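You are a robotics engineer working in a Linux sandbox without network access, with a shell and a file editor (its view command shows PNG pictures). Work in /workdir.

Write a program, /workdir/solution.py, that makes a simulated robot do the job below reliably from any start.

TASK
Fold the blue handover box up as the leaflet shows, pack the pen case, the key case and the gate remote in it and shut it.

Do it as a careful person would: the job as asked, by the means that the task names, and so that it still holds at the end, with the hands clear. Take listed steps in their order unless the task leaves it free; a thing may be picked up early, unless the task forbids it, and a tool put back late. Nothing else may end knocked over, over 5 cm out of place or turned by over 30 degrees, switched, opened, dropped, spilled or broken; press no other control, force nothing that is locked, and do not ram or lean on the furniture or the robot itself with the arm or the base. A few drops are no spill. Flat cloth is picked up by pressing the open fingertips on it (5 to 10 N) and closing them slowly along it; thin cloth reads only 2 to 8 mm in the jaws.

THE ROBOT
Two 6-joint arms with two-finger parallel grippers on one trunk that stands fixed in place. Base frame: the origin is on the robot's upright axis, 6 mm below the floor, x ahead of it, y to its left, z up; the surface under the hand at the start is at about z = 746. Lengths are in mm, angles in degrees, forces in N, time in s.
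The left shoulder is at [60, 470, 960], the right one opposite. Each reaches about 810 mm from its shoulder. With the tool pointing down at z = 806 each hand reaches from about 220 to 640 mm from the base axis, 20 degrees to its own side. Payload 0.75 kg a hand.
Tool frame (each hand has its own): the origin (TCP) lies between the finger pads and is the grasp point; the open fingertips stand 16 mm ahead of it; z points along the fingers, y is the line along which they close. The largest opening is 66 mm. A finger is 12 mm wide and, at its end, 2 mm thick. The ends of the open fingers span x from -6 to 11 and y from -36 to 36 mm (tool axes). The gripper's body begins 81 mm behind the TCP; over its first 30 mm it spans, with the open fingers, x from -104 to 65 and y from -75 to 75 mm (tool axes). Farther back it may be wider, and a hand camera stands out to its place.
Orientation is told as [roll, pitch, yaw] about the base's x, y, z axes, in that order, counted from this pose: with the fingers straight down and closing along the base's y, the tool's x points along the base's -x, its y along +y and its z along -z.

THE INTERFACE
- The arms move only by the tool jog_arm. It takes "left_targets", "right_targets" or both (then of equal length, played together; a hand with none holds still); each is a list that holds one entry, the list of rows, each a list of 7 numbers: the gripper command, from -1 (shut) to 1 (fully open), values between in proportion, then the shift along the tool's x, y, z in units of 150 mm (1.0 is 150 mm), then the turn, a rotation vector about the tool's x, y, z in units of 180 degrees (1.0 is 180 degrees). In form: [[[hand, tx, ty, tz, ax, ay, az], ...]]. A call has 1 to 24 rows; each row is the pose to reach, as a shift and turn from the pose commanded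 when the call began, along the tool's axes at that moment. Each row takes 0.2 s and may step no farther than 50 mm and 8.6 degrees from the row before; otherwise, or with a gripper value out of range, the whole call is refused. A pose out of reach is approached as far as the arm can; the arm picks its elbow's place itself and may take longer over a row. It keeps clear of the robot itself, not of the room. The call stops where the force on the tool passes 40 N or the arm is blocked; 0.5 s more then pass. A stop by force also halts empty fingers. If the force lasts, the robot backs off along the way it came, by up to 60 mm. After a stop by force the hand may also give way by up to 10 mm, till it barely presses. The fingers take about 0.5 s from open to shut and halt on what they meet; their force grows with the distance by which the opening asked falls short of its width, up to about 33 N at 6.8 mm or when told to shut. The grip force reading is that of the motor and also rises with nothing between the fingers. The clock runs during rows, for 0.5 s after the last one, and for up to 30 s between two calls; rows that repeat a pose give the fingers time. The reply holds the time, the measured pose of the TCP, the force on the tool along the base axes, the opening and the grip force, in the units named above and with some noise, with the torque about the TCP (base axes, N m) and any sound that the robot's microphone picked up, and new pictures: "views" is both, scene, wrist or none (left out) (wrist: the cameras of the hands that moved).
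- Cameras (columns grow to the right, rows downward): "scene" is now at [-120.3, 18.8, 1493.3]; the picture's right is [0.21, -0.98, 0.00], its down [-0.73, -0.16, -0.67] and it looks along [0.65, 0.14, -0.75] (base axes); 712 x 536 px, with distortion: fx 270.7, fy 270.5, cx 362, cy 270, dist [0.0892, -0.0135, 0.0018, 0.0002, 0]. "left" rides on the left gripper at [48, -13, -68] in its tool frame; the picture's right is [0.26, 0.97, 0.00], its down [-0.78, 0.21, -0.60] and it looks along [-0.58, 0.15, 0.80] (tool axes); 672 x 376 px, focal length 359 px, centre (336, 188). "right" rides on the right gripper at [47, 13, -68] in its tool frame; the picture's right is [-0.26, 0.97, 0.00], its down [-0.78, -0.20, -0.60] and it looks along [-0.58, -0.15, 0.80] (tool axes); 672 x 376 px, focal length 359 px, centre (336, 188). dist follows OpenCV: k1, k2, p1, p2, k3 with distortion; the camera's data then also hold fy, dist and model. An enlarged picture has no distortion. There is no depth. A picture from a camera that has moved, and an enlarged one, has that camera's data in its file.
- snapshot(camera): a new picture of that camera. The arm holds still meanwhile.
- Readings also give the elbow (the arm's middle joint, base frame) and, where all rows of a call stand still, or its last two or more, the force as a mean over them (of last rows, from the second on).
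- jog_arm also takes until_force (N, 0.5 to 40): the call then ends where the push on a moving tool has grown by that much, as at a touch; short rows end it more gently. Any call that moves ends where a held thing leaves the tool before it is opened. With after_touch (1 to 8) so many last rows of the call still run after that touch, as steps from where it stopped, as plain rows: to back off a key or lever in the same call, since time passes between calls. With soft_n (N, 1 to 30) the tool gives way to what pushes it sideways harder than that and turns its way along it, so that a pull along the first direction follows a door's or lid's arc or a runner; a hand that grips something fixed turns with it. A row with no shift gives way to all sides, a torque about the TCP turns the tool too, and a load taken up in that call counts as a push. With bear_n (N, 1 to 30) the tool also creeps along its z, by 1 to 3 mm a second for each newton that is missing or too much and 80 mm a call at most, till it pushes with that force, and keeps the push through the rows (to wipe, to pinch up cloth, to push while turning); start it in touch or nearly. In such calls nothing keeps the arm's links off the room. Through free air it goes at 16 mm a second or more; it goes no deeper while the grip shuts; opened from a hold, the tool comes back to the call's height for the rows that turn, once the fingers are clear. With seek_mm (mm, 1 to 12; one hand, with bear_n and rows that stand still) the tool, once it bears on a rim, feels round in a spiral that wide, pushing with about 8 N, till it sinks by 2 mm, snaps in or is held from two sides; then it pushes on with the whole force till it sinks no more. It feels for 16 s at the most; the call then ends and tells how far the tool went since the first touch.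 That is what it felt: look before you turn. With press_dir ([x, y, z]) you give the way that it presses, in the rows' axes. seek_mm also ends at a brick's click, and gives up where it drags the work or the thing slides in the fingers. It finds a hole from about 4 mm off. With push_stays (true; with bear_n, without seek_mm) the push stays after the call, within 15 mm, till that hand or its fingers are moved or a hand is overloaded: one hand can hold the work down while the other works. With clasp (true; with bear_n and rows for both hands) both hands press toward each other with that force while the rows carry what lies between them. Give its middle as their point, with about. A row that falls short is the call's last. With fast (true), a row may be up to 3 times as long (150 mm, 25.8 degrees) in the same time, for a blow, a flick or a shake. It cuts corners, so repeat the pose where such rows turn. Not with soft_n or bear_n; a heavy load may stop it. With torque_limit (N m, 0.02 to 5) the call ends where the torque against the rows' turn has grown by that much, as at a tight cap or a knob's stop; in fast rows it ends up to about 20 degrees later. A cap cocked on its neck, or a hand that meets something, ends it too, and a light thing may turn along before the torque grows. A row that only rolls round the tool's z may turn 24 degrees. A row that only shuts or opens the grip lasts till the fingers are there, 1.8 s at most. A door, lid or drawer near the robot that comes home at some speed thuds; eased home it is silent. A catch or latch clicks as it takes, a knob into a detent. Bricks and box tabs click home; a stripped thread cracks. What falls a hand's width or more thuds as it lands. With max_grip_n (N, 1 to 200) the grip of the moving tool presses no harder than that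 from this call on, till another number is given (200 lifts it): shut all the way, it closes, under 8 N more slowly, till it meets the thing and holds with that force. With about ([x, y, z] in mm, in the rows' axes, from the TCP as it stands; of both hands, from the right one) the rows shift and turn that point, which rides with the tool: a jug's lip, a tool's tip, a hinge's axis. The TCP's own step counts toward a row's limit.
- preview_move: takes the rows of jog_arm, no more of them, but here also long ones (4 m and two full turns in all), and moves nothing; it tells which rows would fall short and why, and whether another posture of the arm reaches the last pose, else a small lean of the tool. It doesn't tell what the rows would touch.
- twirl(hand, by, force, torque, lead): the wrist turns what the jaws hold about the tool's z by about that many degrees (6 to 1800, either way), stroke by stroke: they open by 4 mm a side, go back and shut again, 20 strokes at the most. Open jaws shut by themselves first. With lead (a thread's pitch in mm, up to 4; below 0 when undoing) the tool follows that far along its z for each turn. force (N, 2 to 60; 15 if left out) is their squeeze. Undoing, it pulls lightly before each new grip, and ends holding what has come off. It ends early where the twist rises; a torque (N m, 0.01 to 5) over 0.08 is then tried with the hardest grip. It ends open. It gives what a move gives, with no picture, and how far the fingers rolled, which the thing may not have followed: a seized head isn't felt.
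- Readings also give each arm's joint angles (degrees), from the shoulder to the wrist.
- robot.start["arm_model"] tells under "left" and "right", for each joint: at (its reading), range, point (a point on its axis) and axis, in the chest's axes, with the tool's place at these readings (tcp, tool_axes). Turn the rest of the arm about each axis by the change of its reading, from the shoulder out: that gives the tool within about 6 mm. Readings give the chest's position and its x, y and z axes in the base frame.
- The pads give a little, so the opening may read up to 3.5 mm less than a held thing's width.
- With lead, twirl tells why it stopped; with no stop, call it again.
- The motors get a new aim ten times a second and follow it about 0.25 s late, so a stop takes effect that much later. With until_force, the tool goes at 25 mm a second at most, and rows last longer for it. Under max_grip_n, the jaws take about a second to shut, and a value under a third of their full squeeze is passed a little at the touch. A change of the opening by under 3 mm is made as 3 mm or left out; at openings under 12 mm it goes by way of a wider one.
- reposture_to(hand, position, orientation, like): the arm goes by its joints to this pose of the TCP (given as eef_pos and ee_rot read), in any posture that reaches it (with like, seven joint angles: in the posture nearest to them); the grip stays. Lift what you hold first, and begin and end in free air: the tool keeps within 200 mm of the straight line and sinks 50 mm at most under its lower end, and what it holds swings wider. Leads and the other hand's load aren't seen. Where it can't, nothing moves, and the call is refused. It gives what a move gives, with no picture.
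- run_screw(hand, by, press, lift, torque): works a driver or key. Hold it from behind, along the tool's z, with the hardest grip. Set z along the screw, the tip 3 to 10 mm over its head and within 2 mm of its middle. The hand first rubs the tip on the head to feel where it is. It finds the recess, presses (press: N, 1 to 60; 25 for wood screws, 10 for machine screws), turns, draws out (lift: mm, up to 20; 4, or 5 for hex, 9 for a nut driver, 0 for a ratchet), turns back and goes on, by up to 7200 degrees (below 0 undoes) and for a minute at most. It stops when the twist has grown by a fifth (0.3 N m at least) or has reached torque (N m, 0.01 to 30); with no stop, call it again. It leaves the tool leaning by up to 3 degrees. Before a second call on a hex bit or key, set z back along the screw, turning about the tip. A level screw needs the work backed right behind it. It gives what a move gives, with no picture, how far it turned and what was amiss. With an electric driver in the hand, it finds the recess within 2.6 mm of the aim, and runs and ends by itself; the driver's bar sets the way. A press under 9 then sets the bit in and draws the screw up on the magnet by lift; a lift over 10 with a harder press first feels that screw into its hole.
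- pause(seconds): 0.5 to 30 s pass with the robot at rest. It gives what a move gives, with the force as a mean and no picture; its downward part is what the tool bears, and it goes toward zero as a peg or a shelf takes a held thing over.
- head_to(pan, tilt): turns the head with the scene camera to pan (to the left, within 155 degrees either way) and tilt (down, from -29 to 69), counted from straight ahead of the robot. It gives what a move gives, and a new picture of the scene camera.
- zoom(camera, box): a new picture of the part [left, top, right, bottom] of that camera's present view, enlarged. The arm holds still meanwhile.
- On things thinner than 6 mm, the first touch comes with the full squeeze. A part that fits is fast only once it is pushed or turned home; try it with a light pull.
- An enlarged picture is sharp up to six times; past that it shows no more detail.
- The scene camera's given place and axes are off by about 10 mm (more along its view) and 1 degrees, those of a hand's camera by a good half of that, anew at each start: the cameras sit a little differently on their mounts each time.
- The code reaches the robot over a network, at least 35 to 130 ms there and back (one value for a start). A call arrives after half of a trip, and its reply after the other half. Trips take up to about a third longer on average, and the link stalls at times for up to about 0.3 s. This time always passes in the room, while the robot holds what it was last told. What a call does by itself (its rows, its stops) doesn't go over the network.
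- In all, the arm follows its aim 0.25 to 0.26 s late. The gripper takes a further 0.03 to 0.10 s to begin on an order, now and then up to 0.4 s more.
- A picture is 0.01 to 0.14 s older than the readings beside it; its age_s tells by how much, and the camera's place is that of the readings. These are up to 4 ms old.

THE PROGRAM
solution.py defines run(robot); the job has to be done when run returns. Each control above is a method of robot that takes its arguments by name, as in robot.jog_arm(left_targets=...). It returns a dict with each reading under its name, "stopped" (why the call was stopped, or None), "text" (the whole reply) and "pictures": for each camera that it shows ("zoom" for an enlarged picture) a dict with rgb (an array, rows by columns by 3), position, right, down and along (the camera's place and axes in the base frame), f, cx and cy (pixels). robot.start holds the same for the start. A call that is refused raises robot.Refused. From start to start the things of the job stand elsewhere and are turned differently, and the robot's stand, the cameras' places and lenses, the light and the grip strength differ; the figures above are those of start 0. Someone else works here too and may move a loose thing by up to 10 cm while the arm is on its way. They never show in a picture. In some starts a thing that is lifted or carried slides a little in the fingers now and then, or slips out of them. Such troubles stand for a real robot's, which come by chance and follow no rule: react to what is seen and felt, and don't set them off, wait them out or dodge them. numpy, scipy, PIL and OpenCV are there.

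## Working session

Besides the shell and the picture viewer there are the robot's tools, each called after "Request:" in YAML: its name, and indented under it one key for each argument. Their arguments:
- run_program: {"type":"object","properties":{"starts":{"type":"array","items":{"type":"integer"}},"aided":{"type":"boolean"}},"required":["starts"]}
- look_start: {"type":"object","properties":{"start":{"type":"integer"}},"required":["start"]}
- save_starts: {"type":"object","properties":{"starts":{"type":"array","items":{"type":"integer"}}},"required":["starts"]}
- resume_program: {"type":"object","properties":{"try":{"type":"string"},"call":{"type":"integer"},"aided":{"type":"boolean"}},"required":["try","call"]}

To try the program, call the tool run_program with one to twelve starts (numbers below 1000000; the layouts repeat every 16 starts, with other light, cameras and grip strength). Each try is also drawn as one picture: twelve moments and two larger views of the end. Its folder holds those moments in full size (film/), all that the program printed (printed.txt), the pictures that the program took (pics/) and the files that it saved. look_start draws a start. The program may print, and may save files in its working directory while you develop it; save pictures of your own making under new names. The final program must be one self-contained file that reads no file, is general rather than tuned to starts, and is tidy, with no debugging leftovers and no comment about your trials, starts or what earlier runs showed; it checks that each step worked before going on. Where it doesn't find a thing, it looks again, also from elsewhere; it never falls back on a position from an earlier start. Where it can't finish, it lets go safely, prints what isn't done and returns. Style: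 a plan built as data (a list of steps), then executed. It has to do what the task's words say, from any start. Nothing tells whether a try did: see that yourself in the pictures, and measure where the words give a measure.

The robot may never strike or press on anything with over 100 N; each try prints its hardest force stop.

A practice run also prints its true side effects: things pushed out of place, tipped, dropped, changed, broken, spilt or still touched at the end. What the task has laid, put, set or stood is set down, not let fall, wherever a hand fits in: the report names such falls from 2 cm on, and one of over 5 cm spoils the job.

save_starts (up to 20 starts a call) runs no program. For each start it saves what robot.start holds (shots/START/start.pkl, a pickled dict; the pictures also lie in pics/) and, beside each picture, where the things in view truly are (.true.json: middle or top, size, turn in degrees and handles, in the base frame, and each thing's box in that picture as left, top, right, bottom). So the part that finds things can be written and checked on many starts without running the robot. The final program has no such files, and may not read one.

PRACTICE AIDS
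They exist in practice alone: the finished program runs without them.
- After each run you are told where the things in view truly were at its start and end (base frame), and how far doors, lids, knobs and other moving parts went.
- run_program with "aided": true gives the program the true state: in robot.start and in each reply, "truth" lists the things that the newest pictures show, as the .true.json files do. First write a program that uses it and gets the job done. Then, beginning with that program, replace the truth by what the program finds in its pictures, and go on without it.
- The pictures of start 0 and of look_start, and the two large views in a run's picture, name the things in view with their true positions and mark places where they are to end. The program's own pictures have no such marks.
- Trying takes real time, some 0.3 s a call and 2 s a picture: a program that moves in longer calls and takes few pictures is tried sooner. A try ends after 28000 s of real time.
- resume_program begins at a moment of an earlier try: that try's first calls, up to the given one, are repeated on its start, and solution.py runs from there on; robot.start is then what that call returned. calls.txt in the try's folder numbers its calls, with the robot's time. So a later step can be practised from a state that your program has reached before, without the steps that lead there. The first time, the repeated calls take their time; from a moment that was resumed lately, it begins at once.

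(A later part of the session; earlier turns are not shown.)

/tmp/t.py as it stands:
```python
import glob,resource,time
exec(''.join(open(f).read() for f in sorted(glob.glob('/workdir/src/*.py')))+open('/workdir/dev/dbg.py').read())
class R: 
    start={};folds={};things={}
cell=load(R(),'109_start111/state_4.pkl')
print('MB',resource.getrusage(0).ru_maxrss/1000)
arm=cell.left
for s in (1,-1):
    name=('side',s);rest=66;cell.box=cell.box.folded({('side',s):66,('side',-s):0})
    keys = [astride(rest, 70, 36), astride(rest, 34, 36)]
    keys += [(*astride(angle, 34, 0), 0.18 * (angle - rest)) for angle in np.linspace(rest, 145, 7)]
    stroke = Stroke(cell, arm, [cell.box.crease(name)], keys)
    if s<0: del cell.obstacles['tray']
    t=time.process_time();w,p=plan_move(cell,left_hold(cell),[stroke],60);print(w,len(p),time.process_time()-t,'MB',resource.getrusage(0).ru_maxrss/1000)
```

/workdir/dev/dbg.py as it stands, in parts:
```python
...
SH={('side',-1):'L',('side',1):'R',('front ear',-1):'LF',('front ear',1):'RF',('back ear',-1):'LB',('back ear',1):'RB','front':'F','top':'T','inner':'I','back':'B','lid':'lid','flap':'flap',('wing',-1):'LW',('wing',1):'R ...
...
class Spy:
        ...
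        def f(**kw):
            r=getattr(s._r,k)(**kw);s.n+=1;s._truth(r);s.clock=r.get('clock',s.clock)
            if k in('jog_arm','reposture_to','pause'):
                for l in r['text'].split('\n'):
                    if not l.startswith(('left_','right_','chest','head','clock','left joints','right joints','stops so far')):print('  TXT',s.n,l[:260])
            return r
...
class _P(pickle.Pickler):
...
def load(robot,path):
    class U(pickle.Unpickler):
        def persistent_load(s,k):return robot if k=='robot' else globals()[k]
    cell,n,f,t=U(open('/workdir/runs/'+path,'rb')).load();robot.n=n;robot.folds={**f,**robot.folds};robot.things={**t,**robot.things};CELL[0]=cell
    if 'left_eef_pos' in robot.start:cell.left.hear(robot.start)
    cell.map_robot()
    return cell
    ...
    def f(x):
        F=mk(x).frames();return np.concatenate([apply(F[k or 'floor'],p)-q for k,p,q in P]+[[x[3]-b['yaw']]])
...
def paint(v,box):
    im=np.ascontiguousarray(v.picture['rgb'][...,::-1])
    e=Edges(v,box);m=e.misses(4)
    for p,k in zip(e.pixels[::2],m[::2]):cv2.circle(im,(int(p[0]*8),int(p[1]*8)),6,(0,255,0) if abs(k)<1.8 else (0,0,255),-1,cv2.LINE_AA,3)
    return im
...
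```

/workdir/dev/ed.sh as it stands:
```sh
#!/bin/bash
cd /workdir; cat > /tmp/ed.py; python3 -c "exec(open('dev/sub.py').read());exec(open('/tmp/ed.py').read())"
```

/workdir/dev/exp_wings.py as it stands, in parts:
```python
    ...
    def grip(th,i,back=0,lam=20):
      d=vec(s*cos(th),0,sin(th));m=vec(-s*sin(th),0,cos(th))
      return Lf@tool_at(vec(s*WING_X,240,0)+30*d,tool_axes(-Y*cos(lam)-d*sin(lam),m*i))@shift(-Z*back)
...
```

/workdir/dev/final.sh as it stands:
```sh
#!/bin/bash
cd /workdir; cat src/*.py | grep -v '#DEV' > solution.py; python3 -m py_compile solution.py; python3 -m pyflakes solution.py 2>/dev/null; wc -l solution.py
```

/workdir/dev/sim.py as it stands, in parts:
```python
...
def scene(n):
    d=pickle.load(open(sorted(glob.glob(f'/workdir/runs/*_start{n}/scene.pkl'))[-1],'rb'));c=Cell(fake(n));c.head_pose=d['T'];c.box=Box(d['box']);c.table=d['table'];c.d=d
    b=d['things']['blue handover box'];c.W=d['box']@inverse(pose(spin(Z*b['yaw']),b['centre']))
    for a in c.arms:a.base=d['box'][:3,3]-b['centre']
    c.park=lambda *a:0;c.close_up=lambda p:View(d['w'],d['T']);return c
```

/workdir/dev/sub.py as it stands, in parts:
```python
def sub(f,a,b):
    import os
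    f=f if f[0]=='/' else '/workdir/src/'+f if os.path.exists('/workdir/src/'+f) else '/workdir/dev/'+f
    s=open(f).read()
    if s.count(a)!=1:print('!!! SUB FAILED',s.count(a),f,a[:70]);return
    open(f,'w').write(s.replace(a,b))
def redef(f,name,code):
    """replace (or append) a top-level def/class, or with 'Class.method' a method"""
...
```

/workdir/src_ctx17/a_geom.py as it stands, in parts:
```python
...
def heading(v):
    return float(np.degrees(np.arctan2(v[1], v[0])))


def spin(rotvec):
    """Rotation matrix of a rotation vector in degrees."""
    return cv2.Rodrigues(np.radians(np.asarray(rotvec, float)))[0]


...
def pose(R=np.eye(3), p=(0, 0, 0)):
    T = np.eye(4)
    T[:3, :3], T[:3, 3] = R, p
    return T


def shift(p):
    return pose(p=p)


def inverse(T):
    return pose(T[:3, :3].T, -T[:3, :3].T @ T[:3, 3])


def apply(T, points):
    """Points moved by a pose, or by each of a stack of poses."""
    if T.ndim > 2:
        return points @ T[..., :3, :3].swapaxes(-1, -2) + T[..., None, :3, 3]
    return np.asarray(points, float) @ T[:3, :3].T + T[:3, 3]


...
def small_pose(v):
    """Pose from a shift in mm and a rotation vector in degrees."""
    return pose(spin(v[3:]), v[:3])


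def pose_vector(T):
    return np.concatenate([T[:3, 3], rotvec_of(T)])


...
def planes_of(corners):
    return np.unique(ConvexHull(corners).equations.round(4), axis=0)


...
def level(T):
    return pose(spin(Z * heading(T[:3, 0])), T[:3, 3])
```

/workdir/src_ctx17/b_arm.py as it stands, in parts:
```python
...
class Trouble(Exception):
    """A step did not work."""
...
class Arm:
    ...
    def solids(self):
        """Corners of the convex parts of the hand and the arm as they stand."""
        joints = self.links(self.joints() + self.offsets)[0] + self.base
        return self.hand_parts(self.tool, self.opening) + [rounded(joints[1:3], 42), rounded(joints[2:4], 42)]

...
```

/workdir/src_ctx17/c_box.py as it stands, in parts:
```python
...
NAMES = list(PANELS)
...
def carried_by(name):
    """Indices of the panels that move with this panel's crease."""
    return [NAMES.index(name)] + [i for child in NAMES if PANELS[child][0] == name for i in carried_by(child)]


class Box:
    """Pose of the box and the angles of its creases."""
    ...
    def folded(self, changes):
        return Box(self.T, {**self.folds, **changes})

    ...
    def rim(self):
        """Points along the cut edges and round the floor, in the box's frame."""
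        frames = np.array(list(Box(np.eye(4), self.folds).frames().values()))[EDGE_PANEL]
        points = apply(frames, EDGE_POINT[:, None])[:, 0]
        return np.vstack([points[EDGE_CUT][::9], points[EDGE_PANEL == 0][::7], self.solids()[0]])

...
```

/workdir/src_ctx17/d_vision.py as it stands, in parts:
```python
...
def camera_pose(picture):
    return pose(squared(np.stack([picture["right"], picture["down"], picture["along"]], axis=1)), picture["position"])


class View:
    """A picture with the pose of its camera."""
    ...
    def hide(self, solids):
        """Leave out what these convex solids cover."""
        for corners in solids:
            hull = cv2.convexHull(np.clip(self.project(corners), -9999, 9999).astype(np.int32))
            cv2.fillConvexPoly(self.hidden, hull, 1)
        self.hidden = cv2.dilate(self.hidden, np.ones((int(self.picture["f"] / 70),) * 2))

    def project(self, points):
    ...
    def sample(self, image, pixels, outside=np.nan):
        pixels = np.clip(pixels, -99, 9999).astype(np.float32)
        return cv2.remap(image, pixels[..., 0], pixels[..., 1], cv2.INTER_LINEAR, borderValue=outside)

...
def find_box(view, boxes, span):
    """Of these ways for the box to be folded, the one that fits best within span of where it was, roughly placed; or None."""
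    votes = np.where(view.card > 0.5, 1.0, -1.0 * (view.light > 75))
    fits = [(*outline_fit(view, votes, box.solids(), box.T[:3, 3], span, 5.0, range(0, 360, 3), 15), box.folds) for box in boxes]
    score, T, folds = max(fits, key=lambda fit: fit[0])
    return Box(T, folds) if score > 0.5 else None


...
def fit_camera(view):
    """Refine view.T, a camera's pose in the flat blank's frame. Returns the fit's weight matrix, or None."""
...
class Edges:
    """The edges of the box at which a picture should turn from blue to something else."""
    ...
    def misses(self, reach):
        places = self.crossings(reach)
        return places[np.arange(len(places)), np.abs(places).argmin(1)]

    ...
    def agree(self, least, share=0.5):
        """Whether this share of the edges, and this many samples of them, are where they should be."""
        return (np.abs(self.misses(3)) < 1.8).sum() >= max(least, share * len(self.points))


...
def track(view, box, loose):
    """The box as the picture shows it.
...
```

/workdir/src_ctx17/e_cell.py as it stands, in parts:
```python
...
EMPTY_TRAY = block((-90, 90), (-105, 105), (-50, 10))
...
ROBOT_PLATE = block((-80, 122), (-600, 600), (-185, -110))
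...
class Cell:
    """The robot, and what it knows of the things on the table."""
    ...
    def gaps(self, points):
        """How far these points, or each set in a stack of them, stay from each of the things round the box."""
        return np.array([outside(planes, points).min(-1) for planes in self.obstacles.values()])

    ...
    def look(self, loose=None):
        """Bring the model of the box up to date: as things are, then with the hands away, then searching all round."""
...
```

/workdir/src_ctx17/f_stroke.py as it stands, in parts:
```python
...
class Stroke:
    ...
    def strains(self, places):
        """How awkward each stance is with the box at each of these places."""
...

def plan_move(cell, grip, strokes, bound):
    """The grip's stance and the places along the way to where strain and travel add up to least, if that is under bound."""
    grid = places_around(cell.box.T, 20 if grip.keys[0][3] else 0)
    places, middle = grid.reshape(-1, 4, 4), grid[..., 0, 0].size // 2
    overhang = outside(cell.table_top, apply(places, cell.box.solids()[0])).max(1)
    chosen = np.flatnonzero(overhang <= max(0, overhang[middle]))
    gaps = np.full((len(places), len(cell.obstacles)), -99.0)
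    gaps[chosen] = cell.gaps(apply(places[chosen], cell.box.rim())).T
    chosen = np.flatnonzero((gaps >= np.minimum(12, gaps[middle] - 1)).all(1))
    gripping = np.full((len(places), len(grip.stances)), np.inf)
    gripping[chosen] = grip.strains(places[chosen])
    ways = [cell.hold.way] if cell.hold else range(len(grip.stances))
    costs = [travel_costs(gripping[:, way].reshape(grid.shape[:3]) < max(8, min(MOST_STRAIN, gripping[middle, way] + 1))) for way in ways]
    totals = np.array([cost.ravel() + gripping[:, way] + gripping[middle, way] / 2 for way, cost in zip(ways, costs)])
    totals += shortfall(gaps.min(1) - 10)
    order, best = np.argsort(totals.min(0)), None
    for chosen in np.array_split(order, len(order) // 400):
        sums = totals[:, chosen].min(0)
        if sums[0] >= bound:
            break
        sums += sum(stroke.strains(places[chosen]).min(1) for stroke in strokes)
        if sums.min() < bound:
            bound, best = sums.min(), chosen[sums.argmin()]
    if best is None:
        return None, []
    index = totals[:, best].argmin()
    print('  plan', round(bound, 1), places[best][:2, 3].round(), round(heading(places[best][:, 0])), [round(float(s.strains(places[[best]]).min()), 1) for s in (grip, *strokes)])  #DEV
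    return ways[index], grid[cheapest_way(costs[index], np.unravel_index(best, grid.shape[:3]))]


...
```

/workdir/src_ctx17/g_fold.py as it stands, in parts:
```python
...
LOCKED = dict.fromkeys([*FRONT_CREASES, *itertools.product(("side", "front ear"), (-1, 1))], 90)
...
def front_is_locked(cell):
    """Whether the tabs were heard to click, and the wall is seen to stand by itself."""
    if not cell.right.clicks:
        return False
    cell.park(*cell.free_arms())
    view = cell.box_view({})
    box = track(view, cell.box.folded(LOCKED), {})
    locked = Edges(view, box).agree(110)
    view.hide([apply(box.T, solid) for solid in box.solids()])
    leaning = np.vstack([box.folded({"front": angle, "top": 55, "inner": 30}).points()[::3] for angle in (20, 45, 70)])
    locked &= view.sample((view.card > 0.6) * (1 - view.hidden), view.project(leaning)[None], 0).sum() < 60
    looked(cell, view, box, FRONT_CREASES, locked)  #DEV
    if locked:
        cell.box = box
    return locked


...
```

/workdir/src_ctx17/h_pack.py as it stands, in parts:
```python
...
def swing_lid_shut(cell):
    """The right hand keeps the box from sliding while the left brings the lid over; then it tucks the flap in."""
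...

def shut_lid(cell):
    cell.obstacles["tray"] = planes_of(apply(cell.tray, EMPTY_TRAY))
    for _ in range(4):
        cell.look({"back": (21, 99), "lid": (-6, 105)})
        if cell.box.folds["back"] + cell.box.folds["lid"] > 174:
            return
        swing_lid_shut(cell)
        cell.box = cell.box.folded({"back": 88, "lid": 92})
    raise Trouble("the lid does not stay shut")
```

```bash
cd /workdir && cat src/d_vision.py
```

```text
# ---------------------------------------------------------------- seeing

def camera_pose(picture):
    return pose(squared(np.stack([picture["right"], picture["down"], picture["along"]], axis=1)), picture["position"])


class View:
    """A picture with the pose of its camera."""

    def __init__(self, picture, T):
        self.picture, self.T = picture, T
        self.rgb = picture["rgb"].astype(np.float32)
        self.light = self.rgb.max(axis=2)
        tint = self.rgb[..., 2] - self.rgb[..., 0]
        card = tint > np.maximum(18, 0.3 * self.light)
        self.blue = np.clip(tint / np.median(np.append(tint[card], 60)), -1, 1.2).astype(np.float32)
        hue = tint / (self.rgb[..., 2] + self.rgb[..., 0] + 20)
        self.card = (hue / np.median(np.append(hue[card], 0.38))).astype(np.float32)
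        self.hidden = np.zeros(hue.shape, np.float32)

    def hide(self, solids):
        """Leave out what these convex solids cover."""
        for corners in solids:
            hull = cv2.convexHull(np.clip(self.project(corners), -9999, 9999).astype(np.int32))
            cv2.fillConvexPoly(self.hidden, hull, 1)
        self.hidden = cv2.dilate(self.hidden, np.ones((int(self.picture["f"] / 70),) * 2))

    def project(self, points):
        p = self.picture
        local = apply(inverse(self.T), points)
        xy = local[..., :2] / np.maximum(local[..., 2:], 1.0)
        if "dist" in p:
            r2 = np.minimum((xy ** 2).sum(-1, keepdims=True), 3)
            xy = xy * (1 + p["dist"][0] * r2 + p["dist"][1] * r2 ** 2)
        return xy * (p["f"], p.get("fy", p["f"])) + (p["cx"] - 0.5, p["cy"] - 0.5)

    def sample(self, image, pixels, outside=np.nan):
        pixels = np.clip(pixels, -99, 9999).astype(np.float32)
        return cv2.remap(image, pixels[..., 0], pixels[..., 1], cv2.INTER_LINEAR, borderValue=outside)

    def from_above(self, image, corner, shape, cell):
        """The image laid on the level plane through corner; rows run along y, columns along x."""
        rows, columns = np.indices(shape)
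        return self.sample(image, self.project(corner + cell * (columns[..., None] * X + rows[..., None] * Y)), 0)

    def slopes(self, points, normals):
        """Pixels along the image normals for each millimetre that the points move."""
        here = self.project(points)
        return np.stack([((self.project(points + 0.1 * axis) - here) * normals).sum(1) * 10 for axis in (X, Y, Z)], axis=1)

    def colours(self, white):
        """Hue (degrees from red), saturation and brightness, with the light's colour taken out."""
        hue, saturation, brightness = cv2.split(cv2.cvtColor(cv2.GaussianBlur(self.rgb, (0, 0), 0.8) / white, cv2.COLOR_RGB2HSV))
        return wrap(hue), saturation, brightness


def twist_columns(slopes, points, frame):
    """Change of each edge's place for a shift (mm) and turn (degrees) of the points in this frame."""
    turning = np.radians(np.cross(points - frame[:3, 3], slopes))
    return np.hstack([slopes @ frame[:3, :3], turning @ frame[:3, :3]])


def robust_step(J, misses, scale, drift, doubt):
    """Gauss-Newton step that discounts outliers and pulls back toward the first guess."""
    step, prior = np.zeros(J.shape[1]), 1 / np.square(doubt)
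    for spread in (3, 2, 1.4, 1, 1):
        weights = 1 / (1 + ((misses - J @ step) / (scale * spread)) ** 2) ** 2 / (2 * scale) ** 2
        H = J.T @ (J * weights[:, None])
        step = np.linalg.solve(H + np.diag(prior), J.T @ (weights * misses) - prior * drift)
    return step, H


def finger_edges(view, reach):
    """Outline points of the open fingers, their image normals, and how far off the picture shows them."""
    points, normals = [], []
    for finger in (1, -1):
        corners = (FINGER[:8] + Y * OPEN / 2) * (1, finger, 1)
        pixels = view.project(corners)
        hull = cv2.convexHull(pixels.astype(np.float32), returnPoints=False)[:, 0]
        for a, b in zip(hull, np.roll(hull, -1)):
            if min(a, b) < 4:
                run = pixels[b] - pixels[a]
                count = 1 + int(norm(run) / 4)
                points += [corners[a] + (corners[b] - corners[a]) * (k + 0.5) / count for k in range(count)]
                normals += [unit(vec(run[1], -run[0]))] * count
    points, normals = np.array(points), np.array(normals)
    offsets = np.arange(-reach - 3, reach + 3.1, 0.5)
    light = view.sample(view.light, view.project(points)[:, None] + normals[:, None] * offsets[:, None], 0)
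    root = np.sqrt(np.minimum(light, 100))
    rise = np.where(root[:, :-10] < 7.5, root[:, 10:] - root[:, :-10], 0)
    window = rise.argmax(1)[:, None] + np.arange(10)
    weights = np.maximum(np.take_along_axis(np.diff(light), window, axis=1), 1e-3) ** 2
    misses = (weights * (offsets[window] + 0.25)).sum(1) / weights.sum(1)
    found = rise.max(1) > 2.5
    return points[found], normals[found], misses[found]


def fit_mount(views, mount):
    """True pose of a hand camera in the tool frame, from how the open fingers look."""
    drift = np.zeros(6)
    for reach in (70, 50, 30, 15, 8, 4, 3):
        rows, misses = [], []
        for view in views:
            view.T = inverse(small_pose(drift)) @ mount
            points, normals, miss = finger_edges(view, reach)
            rows.append(twist_columns(view.slopes(points, normals), points, np.eye(4)))
            misses.append(miss)
        drift += robust_step(np.vstack(rows), np.concatenate(misses), reach / 4, drift, vec(6, 6, 6, 0.15, 0.15, 0.15))[0]
    return inverse(small_pose(drift)) @ mount


def outline_fit(view, votes, solids, centre, span, cell, yaws, ring, share=1.0):
    """Slide and turn the outline of convex solids over a picture's votes, laid on the level plane through centre.

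    Returns how well the votes inside it and in a ring round it agree, from -1 to 1, and the pose.
    For a full score, this share of both has to be in view."""
    def shadow(corners, yaw):
        rays = corners @ spin(Z * yaw).T - eye
        return (eye - rays * eye[2] / rays[:, 2:])[:, :2] / cell

    eye, count = view.T[:3, 3] - centre, int(span / cell)
    half = 2 + int(max(np.abs(shadow(np.vstack(solids), yaw)).max() for yaw in yaws) + ring / cell)
    corner, size = centre - cell * (half + count) * (X + Y), (2 * (half + count) + 1,) * 2
    chart, seen = [view.from_above(np.float32(weight * (1 - view.hidden)), corner, size, cell) for weight in (votes, 1)]
    chart, fits = cv2.GaussianBlur(chart, (0, 0), 0.7), []
    for yaw in yaws:
        shape = np.zeros((2 * half + 1,) * 2, np.float32)
        for solid in solids:
            cv2.fillConvexPoly(shape, cv2.convexHull(np.round((shadow(solid, yaw) + half) * 8).astype(np.int32)), 1, shift=3)
        pattern = 2 * shape - cv2.dilate(shape, cv2.getStructuringElement(cv2.MORPH_ELLIPSE, (1 + 2 * round(ring / cell),) * 2))
        area = share * np.abs(pattern).sum()
        if share < 1:
            area = np.maximum(area, cv2.matchTemplate(seen, np.abs(pattern), cv2.TM_CCORR))
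        _, score, _, place = cv2.minMaxLoc(cv2.matchTemplate(chart, pattern, cv2.TM_CCORR) / area)
        fits.append((score, pose(spin(Z * yaw), centre + cell * vec(place[0] - count, place[1] - count, 0))))
    return max(fits, key=lambda fit: fit[0])


def find_box(view, boxes, span):
    """Of these ways for the box to be folded, the one that fits best within span of where it was, roughly placed; or None."""
    votes = np.where(view.card > 0.5, 1.0, -1.0 * (view.light > 75))
    fits = [(*outline_fit(view, votes, box.solids(), box.T[:3, 3], span, 5.0, range(0, 360, 3), 15), box.folds) for box in boxes]
    score, T, folds = max(fits, key=lambda fit: fit[0])
    return Box(T, folds) if score > 0.5 else None


def rim_edges(view, reach):
    """Rim points of the flat blank, their image normals, and how far off the picture shows them."""
    points = EDGE_POINT[EDGE_CUT] + Z * CARD / 2
    pixels = view.project(points)
    run = unit(view.project(points + np.cross(Z, EDGE_OUT[EDGE_CUT])) - pixels)
    normals = np.stack([-run[:, 1], run[:, 0]], axis=1)
    offsets = np.arange(-reach - 6, reach + 6.1, 0.5)
    probes = pixels[:, None] + normals[:, None] * offsets[:, None]
    blue, light = view.sample(view.blue, probes), view.sample(view.light, probes)
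    before, after = blue[:, 12:-13] - 0.3, blue[:, 13:-12] - 0.3
    edge = ((before >= 0) & (after < 0) & (blue[:, 6:-19] > 0.55) & (np.minimum(blue[:, 19:-6], blue[:, 25:]) < 0)
            & (np.maximum(light[:, 19:-6], light[:, 25:]) > 70))
    places = np.where(edge, offsets[12:-13] + 0.5 * before / (before - after + 1e-9), np.inf)
    misses = places[np.arange(len(points)), np.abs(places).argmin(1)]
    found = np.isfinite(misses)
    return points[found], normals[found], misses[found]


def fit_camera(view):
    """Refine view.T, a camera's pose in the flat blank's frame. Returns the fit's weight matrix, or None."""
    for reach in (60, 50, 40, 30, 20, 12, 8, 5, 3, 3):
        points, normals, misses = rim_edges(view, reach)
        J = -twist_columns(view.slopes(points, normals), points, view.T)
        step, H = robust_step(J, misses, reach / 5, np.zeros(6), vec(12, 12, 12, 4, 4, 4))
        view.T = view.T @ small_pose(step)
    if (np.abs(misses) < 0.7).sum() < max(90, 0.75 * len(misses)):
        return None
    return np.linalg.cholesky(np.linalg.inv(np.linalg.inv(H) + np.diag([0.1] * 3 + [0.004] * 3))).T


class Edges:
    """The edges of the box at which a picture should turn from blue to something else."""

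    def __init__(self, view, box, panels=range(len(NAMES))):
        chosen = np.flatnonzero(np.isin(EDGE_PANEL, list(panels)))
        panel, eye = EDGE_PANEL[chosen], view.T[:3, 3]
        frames = np.array(list(box.frames().values()))[panel]
        middle = np.einsum("nij,nj->ni", frames[:, :3, :3], EDGE_POINT[chosen]) + frames[:, :3, 3]
        out, face = np.einsum("nij,nj->ni", frames[:, :3, :3], EDGE_OUT[chosen]), frames[:, :3, 2]
        face = face * np.sign(((eye - middle) * face).sum(1, keepdims=True))
        along = np.cross(face, out)
        across = np.cross(along, unit(eye - middle))
        length, across = np.linalg.norm(across, axis=1), unit(across)
        near, far = middle + face * CARD / 2, middle - face * CARD / 2
        hits, depths = box.cast(eye, np.vstack([near - 5 * across, near + 2 * across, far + 2.5 * across]) - eye)
        (inside, beside, beyond), behind = hits.reshape(3, -1), depths.reshape(3, -1) > 1
        striped = EDGE_CUT[chosen] & ((face * across).sum(1) < -0.5) & behind[1]
        backed = (inside == panel) | (striped & (inside >= 0) & behind[0])
        points, along = np.vstack([near, far]), np.vstack([along, -along])
        pixels = view.project(points)
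        keep = np.append(backed & ((beside < 0) | striped), striped & (beyond >= 0) & behind[2])
        keep &= view.sample(view.hidden, pixels[None], 1)[0] < 0.1
        self.view, self.points, self.pixels = view, points[keep], pixels[keep]
        self.panel, self.length = np.tile(panel, 2)[keep], np.tile(length, 2)[keep]
        run = (view.project(points + along) - pixels)[keep]
        self.normals = unit(np.stack([-run[:, 1], run[:, 0]], axis=1))

    def crossings(self, reach):
        """For each pixel step along the normals, the offset at which the blue ends there, or infinity."""
        offsets = np.arange(-reach - 2, reach + 1.1)
        if not len(self.points):
            return np.zeros((0, 2 * reach + 1))
        card = self.view.sample(self.view.card, self.pixels[:, None] + self.normals[:, None] * offsets[:, None]) - 0.4
        before, after = card[:, 2:-1], card[:, 3:]
        return np.where((before >= 0) & (after < 0) & (card[:, :-3] > 0.1), offsets[2:-1] + before / (before - after + 1e-9), np.inf)

    def misses(self, reach):
        places = self.crossings(reach)
        return places[np.arange(len(places)), np.abs(places).argmin(1)]

    def score(self, slack):
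        """Length of edge that is where it should be, less a part of the length that is not."""
        return float(self.length @ (np.exp(-(self.misses(int(2 * slack)) / slack) ** 2) - 0.3))

    def agree(self, least, share=0.5):
        """Whether this share of the edges, and this many samples of them, are where they should be."""
        return (np.abs(self.misses(3)) < 1.8).sum() >= max(least, share * len(self.points))


def slid(view, box, panels):
    """The box shifted and turned on the table to where these panels fit best."""
    edges, reach = Edges(view, box, panels), 70
    near = cv2.distanceTransform(np.isinf(edges.crossings(reach)).astype(np.uint8).reshape(1, -1), cv2.DIST_L1, 3)
    if near is None:
        return box
    votes = np.pad(np.exp(-(np.minimum(near, 15).reshape(len(edges.points), -1) / 3) ** 2), ((0, 0), (1, 1)))
    J = twist_columns(view.slopes(edges.points, edges.normals), edges.points, box.T)[:, [0, 1, 5]]
    moves = np.mgrid[-27:28:3, -27:28:3, -10:11].reshape(3, -1).T
    places = np.clip(np.round(J @ moves.T) + reach + 1, 0, 2 * reach + 2).astype(int)
    x, y, yaw = moves[(edges.length @ np.take_along_axis(votes, places, axis=1)).argmax()]
    return Box(box.T @ pose(spin(Z * yaw), (x, y, 0)), box.folds)


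def refined(view, box, panels, doubts, reaches):
    """Fit the box's place and its creases to the edges of these panels; doubts tell how far each crease may give."""
    drift = np.zeros(2 + len(NAMES))
    for reach in reaches:
        edges, frames = Edges(view, box, panels), box.frames()
        misses, slopes = edges.misses(reach), view.slopes(edges.points, edges.normals)
        columns = list(twist_columns(slopes, edges.points, box.T)[:, [0, 1, 5]].T)
        for name in NAMES[1:]:
            turning = twist_columns(slopes, edges.points, frames[name] @ shift(vec(*PANELS[name][1], 0)))[:, 3:]
            columns.append(turning @ PANELS[name][2] * np.isin(edges.panel, carried_by(name)))
        found = np.isfinite(misses)
        step = robust_step(np.transpose(columns)[found], misses[found], max(0.7, reach / 5), drift, np.append((10, 10, 4), doubts))[0]
        drift += step
        box = Box(box.T @ pose(spin(Z * step[2]), (*step[:2], 0)),
                  {name: box.folds[name] + turn for name, turn in zip(NAMES[1:], step[3:])})
    return box


def track(view, box, loose):
    """The box as the picture shows it.

    loose gives a range of angles for each crease that was worked on; untouched and locked creases stay as they are."""
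    def settled(open_names):
        return set(range(len(NAMES))).difference(*map(carried_by, open_names))

    waiting = [name for name in NAMES if name in loose]
    firm = {name: angle for name, angle in box.folds.items() if angle in (0, 90) and name not in loose}
    doubts = [1e-9 if name in firm else 6.0 if name in loose else 1.5 for name in NAMES[1:]]
    box = refined(view, slid(view, box, settled(waiting)), settled(waiting), doubts, (8, 5, 3))
    while waiting:
        name = waiting.pop(0)
        panels = settled(waiting).intersection(carried_by(name))
        choices = [box.folded({name: angle}) for angle in (*range(loose[name][0], loose[name][1] + 1, 3), box.folds[name])]
        box = max(choices, key=lambda choice: Edges(view, choice, panels).score(4))
        box = refined(view, box, settled(waiting), doubts, (8, 4))
    return refined(view, box, settled(()), doubts, (4, 3)).folded(firm)
```

```bash
cd /workdir && bash dev/ed.sh <<'E'
sub('f_stroke.py','''def plan_move(cell, grip, strokes, bound):''','''def in_batches(measure, places):
    """A measure of each of many places, taken a few at a time to spare memory."""
    return np.concatenate([measure(batch) for batch in np.array_split(places, 1 + len(places) // 100)])


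def plan_move(cell, grip, strokes, bound):''')
sub('f_stroke.py','''    gaps = np.full((len(places), len(cell.obstacles)), -99.0)
    gaps[chosen] = cell.gaps(apply(places[chosen], cell.box.rim())).T
''','''    gaps, rim = np.full((len(places), len(cell.obstacles)), -99.0), cell.box.rim()
    gaps[chosen] = in_batches(lambda batch: cell.gaps(apply(batch, rim)).T, places[chosen])
''')
sub('f_stroke.py','''    gripping[chosen] = grip.strains(places[chosen])''','''    gripping[chosen] = in_batches(grip.strains, places[chosen])''')
E
python3 /tmp/t.py; head -12 runs/112_start223/calls.txt | tr '\n' ';'; ls runs/112_start223/pics | grep png | head -12 | tr '\n' ' '; ls runs/112_start223/pics | grep png | tail -34 | tr '\n' ' '; f=$(ls runs/112_start223/pics/*zoom.json | tail -1); cat $f; f=$(ls runs/112_start223/pics/*scene.json | tail -1); echo; echo $f; cat $f
```

```text
MB 110.468
  plan 0.6 [345. 199.] 4 [0.0, 0.0]
0 4 1.106465832 MB 151.008
None 0 2.240920161 MB 151.008
1 1.1 s jog_arm;2 1.9 s reposture_to;3 6.0 s jog_arm;4 7.1 s jog_arm;5 8.0 s reposture_to;6 13.0 s jog_arm;7 14.2 s head_to;8 14.3 s snapshot;9 14.7 s zoom;10 14.9 s zoom;11 15.5 s zoom;12 18.8 s jog_arm;000_left.png 000_right.png 000_scene.png 009_scene.png 010_scene.png 011_zoom.png 012_zoom.png 013_zoom.png 015_left.png 018_left.png 020_left.png 023_left.png 817_zoom.png 821_zoom.png 855_zoom.png 856_zoom.png 857_scene.png 858_zoom.png 859_zoom.png 860_zoom.png 861_scene.png 862_zoom.png 863_zoom.png 864_zoom.png 865_scene.png 866_zoom.png 867_zoom.png 868_zoom.png 869_scene.png 870_zoom.png 871_zoom.png 872_zoom.png 873_scene.png 874_zoom.png 875_zoom.png 876_zoom.png 877_scene.png 878_zoom.png 879_zoom.png 880_zoom.png 881_scene.png 882_zoom.png 883_zoom.png 884_zoom.png 885_scene.png 886_zoom.png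 {"position": [-119.1, 12.5, 1493.4], "right": [0.1408, -0.99, 0.0], "down": [-0.7369, -0.1048, -0.6679], "along": [0.6612, 0.0941, -0.7443], "f": 1384.0, "cx": 509.3, "cy": 90.5, "age_s": 0.034}
runs/112_start223/pics/885_scene.json
{"position": [-119.1, 12.5, 1493.4], "right": [0.1408, -0.99, 0.0], "down": [-0.7369, -0.1048, -0.6679], "along": [0.6612, 0.0941, -0.7443], "f": 341.1, "cx": 362.0, "cy": 270.0, "fy": 340.9, "dist": [0.0892, -0.0135, 0.0018, 0.0002, 0], "model": "radial", "age_s": 0.046}
```

```bash
cd /workdir && cat > dev/endfit.py <<'E'
import glob,json
exec(''.join(l for f in sorted(glob.glob('/workdir/src/*.py')) for l in open(f) if '#DEV' not in l)+open('/workdir/dev/dbg.py').read())
def pic(f):
    p=json.load(open(f[:-4]+'.json'));p['rgb']=cv2.imread(f)[...,::-1];return p
def setup(d):
    sc=sorted(glob.glob(d+'/pics/*scene.png'));zs=sorted(glob.glob(d+'/pics/*zoom.png'))
    p=pic(sc[2]);H=camera_pose(p)
    found=find_box(View(p,H),[Box(shift((425,100,742)))],600)
    v=View(pic(zs[0]),inverse(found.T)@H);assert fit_camera(v) is not None
    T=H@inverse(v.T);B=level(T);return B@inverse(T)@H,B[2,3],zs
def hv(f,H):
    v=View(pic(f),H);v.hide([ROBOT_PLATE+(60,0,960)]);return v
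def show(b):return (b.T[:2,3].round(),round(heading(b.T[:,0])),' '.join(f'{SH[k]}={b.folds[k]:.0f}' for k in SH if b.folds[k]!=90))
END={207:(386,95,12),209:(444,47,18),210:(428,66,20),211:(424,33,22),212:(406,61,18),213:(384,163,17),214:(446,43,14),215:(407,48,23),216:(423,43,20),217:(392,47,22),223:(369,80,18)}
BEFORE={**LOCKED,('back ear',-1):86.,('back ear',1):86.,'back':88,'lid':92,'flap':62.,('wing',-1):93.,('wing',1):93.}
E
cat > /tmp/t.py <<'E'
exec(open('/workdir/dev/endfit.py').read())
ims=[]
for n,(x,y,a) in END.items():
    H,z,zs=setup(f'runs/112_start{n}')
    v=hv(zs[-1],H);b=Box(pose(spin(Z*a),(x,y,z))).folded(BEFORE)
    t=track(v,b,{"back": (21, 99), "lid": (-6, 105)})
    def c(p=range(len(NAMES))):
        e=Edges(v,t,p);return f'{(np.abs(e.misses(3))<1.8).sum()}/{len(e.points)}'
    print(n,*show(t),c(),c(carried_by('back')),c(carried_by('lid')))
    if n in(223,217):ims.append(paint(v,t)[80:480,330:])
cv2.imwrite('/tmp/o.png',np.hstack(ims))
E
python3 /tmp/t.py
```

```text
207 [386.  88.] 13 LB=86 RB=86 B=86 lid=95 flap=62 LW=93 RW=93 283/374 107/128 107/121
209 [451.  39.] 18 LB=86 RB=86 B=91 lid=90 flap=62 LW=93 RW=93 307/407 100/114 49/58
210 [440.  55.] 20 LB=86 RB=86 B=91 lid=89 flap=62 LW=93 RW=93 281/412 101/112 49/57
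211 [420.  48.] 23 LB=85 RB=86 B=91 lid=89 flap=62 LW=93 RW=93 283/379 99/117 49/57
212 [428.  66.] 18 LB=86 RB=86 B=94 lid=86 flap=62 LW=93 RW=93 230/371 102/114 49/58
213 [363. 156.] 15 LB=86 RB=86 B=96 lid=80 flap=62 LW=93 RW=93 105/334 50/173 50/171
214 [452.  36.] 14 LB=86 RB=86 B=94 lid=86 flap=62 LW=93 RW=93 225/371 99/111 49/57
215 [417.  36.] 24 LB=86 RB=86 B=89 lid=92 flap=62 LW=93 RW=93 316/420 122/138 48/57
216 [424.  30.] 20 LB=86 RB=86 B=92 lid=88 flap=62 LW=93 RW=93 280/388 94/114 49/58
217 [403.  41.] 22 LB=85 RB=86 B=91 lid=89 flap=62 LW=93 RW=93 286/400 103/109 50/50
223 [377.  73.] 17 LB=86 RB=85 B=99 lid=81 flap=62 LW=93 RW=93 229/394 104/175 48/108
```

View /tmp/o.png

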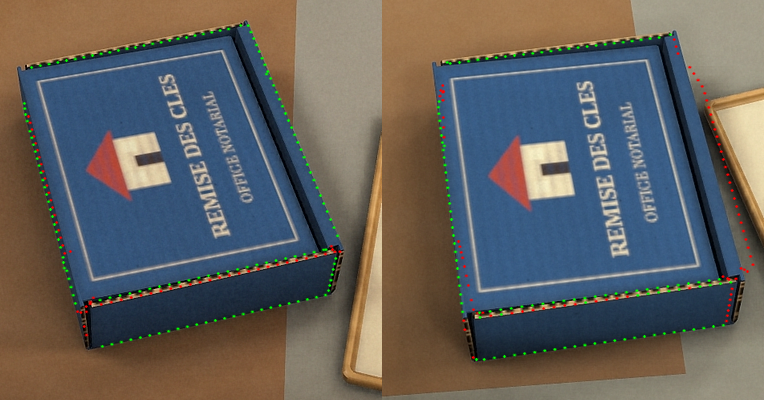

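```bash
cd /workdir && cat > /tmp/t.py <<'E'
exec(open('/workdir/dev/endfit.py').read())
rng=np.random.default_rng(0)
L={"back": (21, 99), "lid": (-6, 105)}
S={'back':88,'lid':94,'flap':86}
def gl(v,b,loose):
    t=track(v,b,loose);e=Edges(v,t)
    ok=e.agree(110) and all(Edges(v,t,carried_by(k)).agree(0,.3) for k in loose)
    return t,f"{'+' if ok else 'X'}{t.folds['back']:.0f}/{t.folds['lid']:.0f}:{(np.abs(e.misses(3))<1.8).mean()*100:.0f}"
for n,(x,y,a) in END.items():
    H,z,zs=setup(f'runs/112_start{n}')
    v=hv(zs[-1],H);b=Box(pose(spin(Z*a),(x,y,z))).folded(BEFORE)
    b=Box(track(v,b.folded(S),{}).T,b.folds)
    P=[Box(b.T@small_pose(rng.normal(size=6)*(5,5,0,0,0,2)),b.folds) for _ in range(3)]
    print(n,'old',*[gl(v,p,L)[1] for p in P],'| flap',*[gl(v,p.folded(S),L)[1] for p in P],'| lid only',*[gl(v,p.folded(S),{'lid':(60,105)})[1] for p in P])
E
python3 /tmp/t.py
```

```text
207 old +86/95:76 +86/95:76 +86/95:75 | flap +86/95:70 +86/95:70 +86/95:70 | lid only +86/95:70 +86/95:70 +86/95:70
209 old +91/90:76 +91/90:76 +91/90:76 | flap +91/90:76 +91/90:76 +91/90:76 | lid only +88/93:81 +88/93:81 +88/93:81
210 old +93/87:73 +91/89:68 +91/89:68 | flap +93/87:74 +93/87:74 +93/87:74 | lid only +88/93:74 +88/93:74 +88/93:74
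211 old X82/98:47 +91/89:75 +91/89:75 | flap X83/97:46 +88/92:76 +88/92:76 | lid only +88/92:77 +88/92:77 +88/92:77
212 old +94/86:62 +94/86:62 +94/86:62 | flap +94/87:68 +94/87:68 +94/87:68 | lid only +86/95:74 +86/95:74 +86/95:74
213 old +86/95:74 +86/95:74 +86/95:74 | flap +86/95:72 +86/95:72 +86/95:72 | lid only +86/95:72 +86/95:72 +86/95:72
214 old +95/85:68 +94/86:61 +94/86:61 | flap +94/86:74 +94/86:74 +94/86:74 | lid only +88/92:71 +88/92:71 +88/92:71
215 old +89/92:75 +89/92:76 +89/92:76 | flap +89/92:76 +89/92:76 +89/92:75 | lid only +89/92:76 +89/92:76 +89/92:76
216 old +92/88:72 +92/88:72 +92/88:72 | flap +92/88:73 +92/88:73 +92/88:73 | lid only +88/92:76 +88/92:76 +88/92:76
217 old +90/90:59 +90/90:59 +91/89:71 | flap +90/90:59 +90/90:59 +91/89:71 | lid only +88/92:77 +88/92:57 +88/92:77
223 old +99/81:58 +99/81:58 +99/81:58 | flap +99/81:68 +99/81:68 +99/81:68 | lid only +85/95:84 +85/95:84 +85/95:84
```

```bash
cd /workdir && bash dev/ed.sh <<'E'
redef('d_vision.py','card_shows','''
def card_shows(view, box, others):
    """Whether there is card outside this box's outline, where it would be with any of these other folds."""
    view.hide([apply(box.T, solid) for solid in box.solids()])
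    points = np.vstack([box.folded(folds).points()[::3] for folds in others])
    return view.sample((view.card > 0.6) * (1 - view.hidden), view.project(points)[None], 0).sum() >= 60
''')
sub('g_fold.py','''    locked = Edges(view, box).agree(110)
    view.hide([apply(box.T, solid) for solid in box.solids()])
    leaning = np.vstack([box.folded({"front": angle, "top": 55, "inner": 30}).points()[::3] for angle in (20, 45, 70)])
    locked &= view.sample((view.card > 0.6) * (1 - view.hidden), view.project(leaning)[None], 0).sum() < 60
''','''    leaning = [{"front": angle, "top": 55, "inner": 30} for angle in (20, 45, 70)]
    locked = Edges(view, box).agree(110) and not card_shows(view, box, leaning)
''')
redef('h_pack.py','shut_lid','''
LID_CREASES = {"back": (21, 99), "lid": (-6, 105)}
SHUT = {"back": 88, "lid": 94, "flap": 86}


def lid_is_down(box):
    return box.folds["back"] + box.folds["lid"] > 174


def box_is_shut(cell):
    """Whether a picture fits the shut box, and shows no card where an open lid would be."""
    view = cell.box_view(LID_CREASES)
    box = track(view, cell.box.folded(SHUT), {"lid": (60, 105)})
    ajar = [{"back": back, "lid": lid} for back in (40, 65, 88) for lid in (30, 70)]
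    return Edges(view, box).agree(110) and lid_is_down(box) and not card_shows(view, box, ajar)


def shut_lid(cell):
    cell.obstacles["tray"] = planes_of(apply(cell.tray, EMPTY_TRAY))
    for _ in range(4):
        if box_is_shut(cell):
            return
        cell.look(LID_CREASES)
        if not lid_is_down(cell.box):
            swing_lid_shut(cell)
            cell.box = cell.box.folded({"back": 88, "lid": 92})
    raise Trouble("the lid is not seen to be shut")
''')
E
cat > /tmp/t.py <<'E'
exec(open('/workdir/dev/endfit.py').read())
rng=np.random.default_rng(1)
class C:
    def __init__(s,f,H,b):s.f,s.H,s.box=f,H,b
    def box_view(s,l):return hv(s.f,s.H)
for n,(x,y,a) in END.items():
    H,z,zs=setup(f'runs/112_start{n}')
    v=hv(zs[-1],H);b=Box(pose(spin(Z*a),(x,y,z))).folded(BEFORE)
    b=Box(track(v,b.folded(SHUT),{}).T,b.folds)
    P=[Box(b.T@small_pose(rng.normal(size=6)*(7,7,0,0,0,3)),b.folds) for _ in range(12)]
    print(n,'shut pic',''.join(str(int(box_is_shut(C(zs[-1],H,p)))) for p in P),'open pic',''.join(str(int(box_is_shut(C(zs[-2] if n!=223 else zs[-25],H,p)))) for p in P[:4]))
E
python3 /tmp/t.py
```

```text
207 shut pic 101111111111 open pic 0000
209 shut pic 111111111111 open pic 0000
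210 shut pic 111111111111 open pic 0000
211 shut pic 111111111111 open pic 0000
212 shut pic 100111111111 open pic 0000
213 shut pic 011111111111 open pic 0000
214 shut pic 111110111111 open pic 0000
215 shut pic 111111111111 open pic 0000
216 shut pic 111111111111 open pic 0000
217 shut pic 111111111111 open pic 0000
223 shut pic 111111111111 open pic 0000
```

```bash
cd /workdir && cat > /tmp/t.py <<'E'
exec(open('/workdir/dev/endfit.py').read())
rng=np.random.default_rng(1)
class C:
    def __init__(s,f,H,b):s.f,s.H,s.box=f,H,b
    def box_view(s,l):return hv(s.f,s.H)
    def overview(s):return hv(s.f,s.H)
    def park(s,*a):pass
    def free_arms(s):return []
    glance=Cell.glance;look=Cell.look
for n,(x,y,a) in END.items():
    H,z,zs=setup(f'runs/112_start{n}')
    v=hv(zs[-1],H);b=Box(pose(spin(Z*a),(x,y,z))).folded(BEFORE)
    b=Box(track(v,b.folded(SHUT),{}).T,b.folds)
    for k in range(25):
        d=rng.normal(size=6)*(7,7,0,0,0,3)*(1 if k<23 else 6)
        c=C(zs[-1],H,Box(b.T@small_pose(d),b.folds));log=[]
        for i in range(4):
            if box_is_shut(c):break
            try:c.look(LID_CREASES);log.append(f"{c.box.folds['back']:.0f}/{c.box.folds['lid']:.0f}")
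            except Trouble:log.append('T')
        if len(log)>1 or log and not lid_is_down(c.box):print(n,d[[0,1,5]],log,pose_vector(inverse(b.T)@c.box.T)[[0,1,5]])
E
python3 /tmp/t.py
```

```text
(no output)
```

```bash
cd /workdir && bash dev/final.sh && cp solution.py final_v3.py && rm -rf src_ctx17 && cp -r src src_ctx17; df -h . | tail -1
```

```text
2247 solution.py
/dev/vda        252G  8.0G   74G  10% /
```

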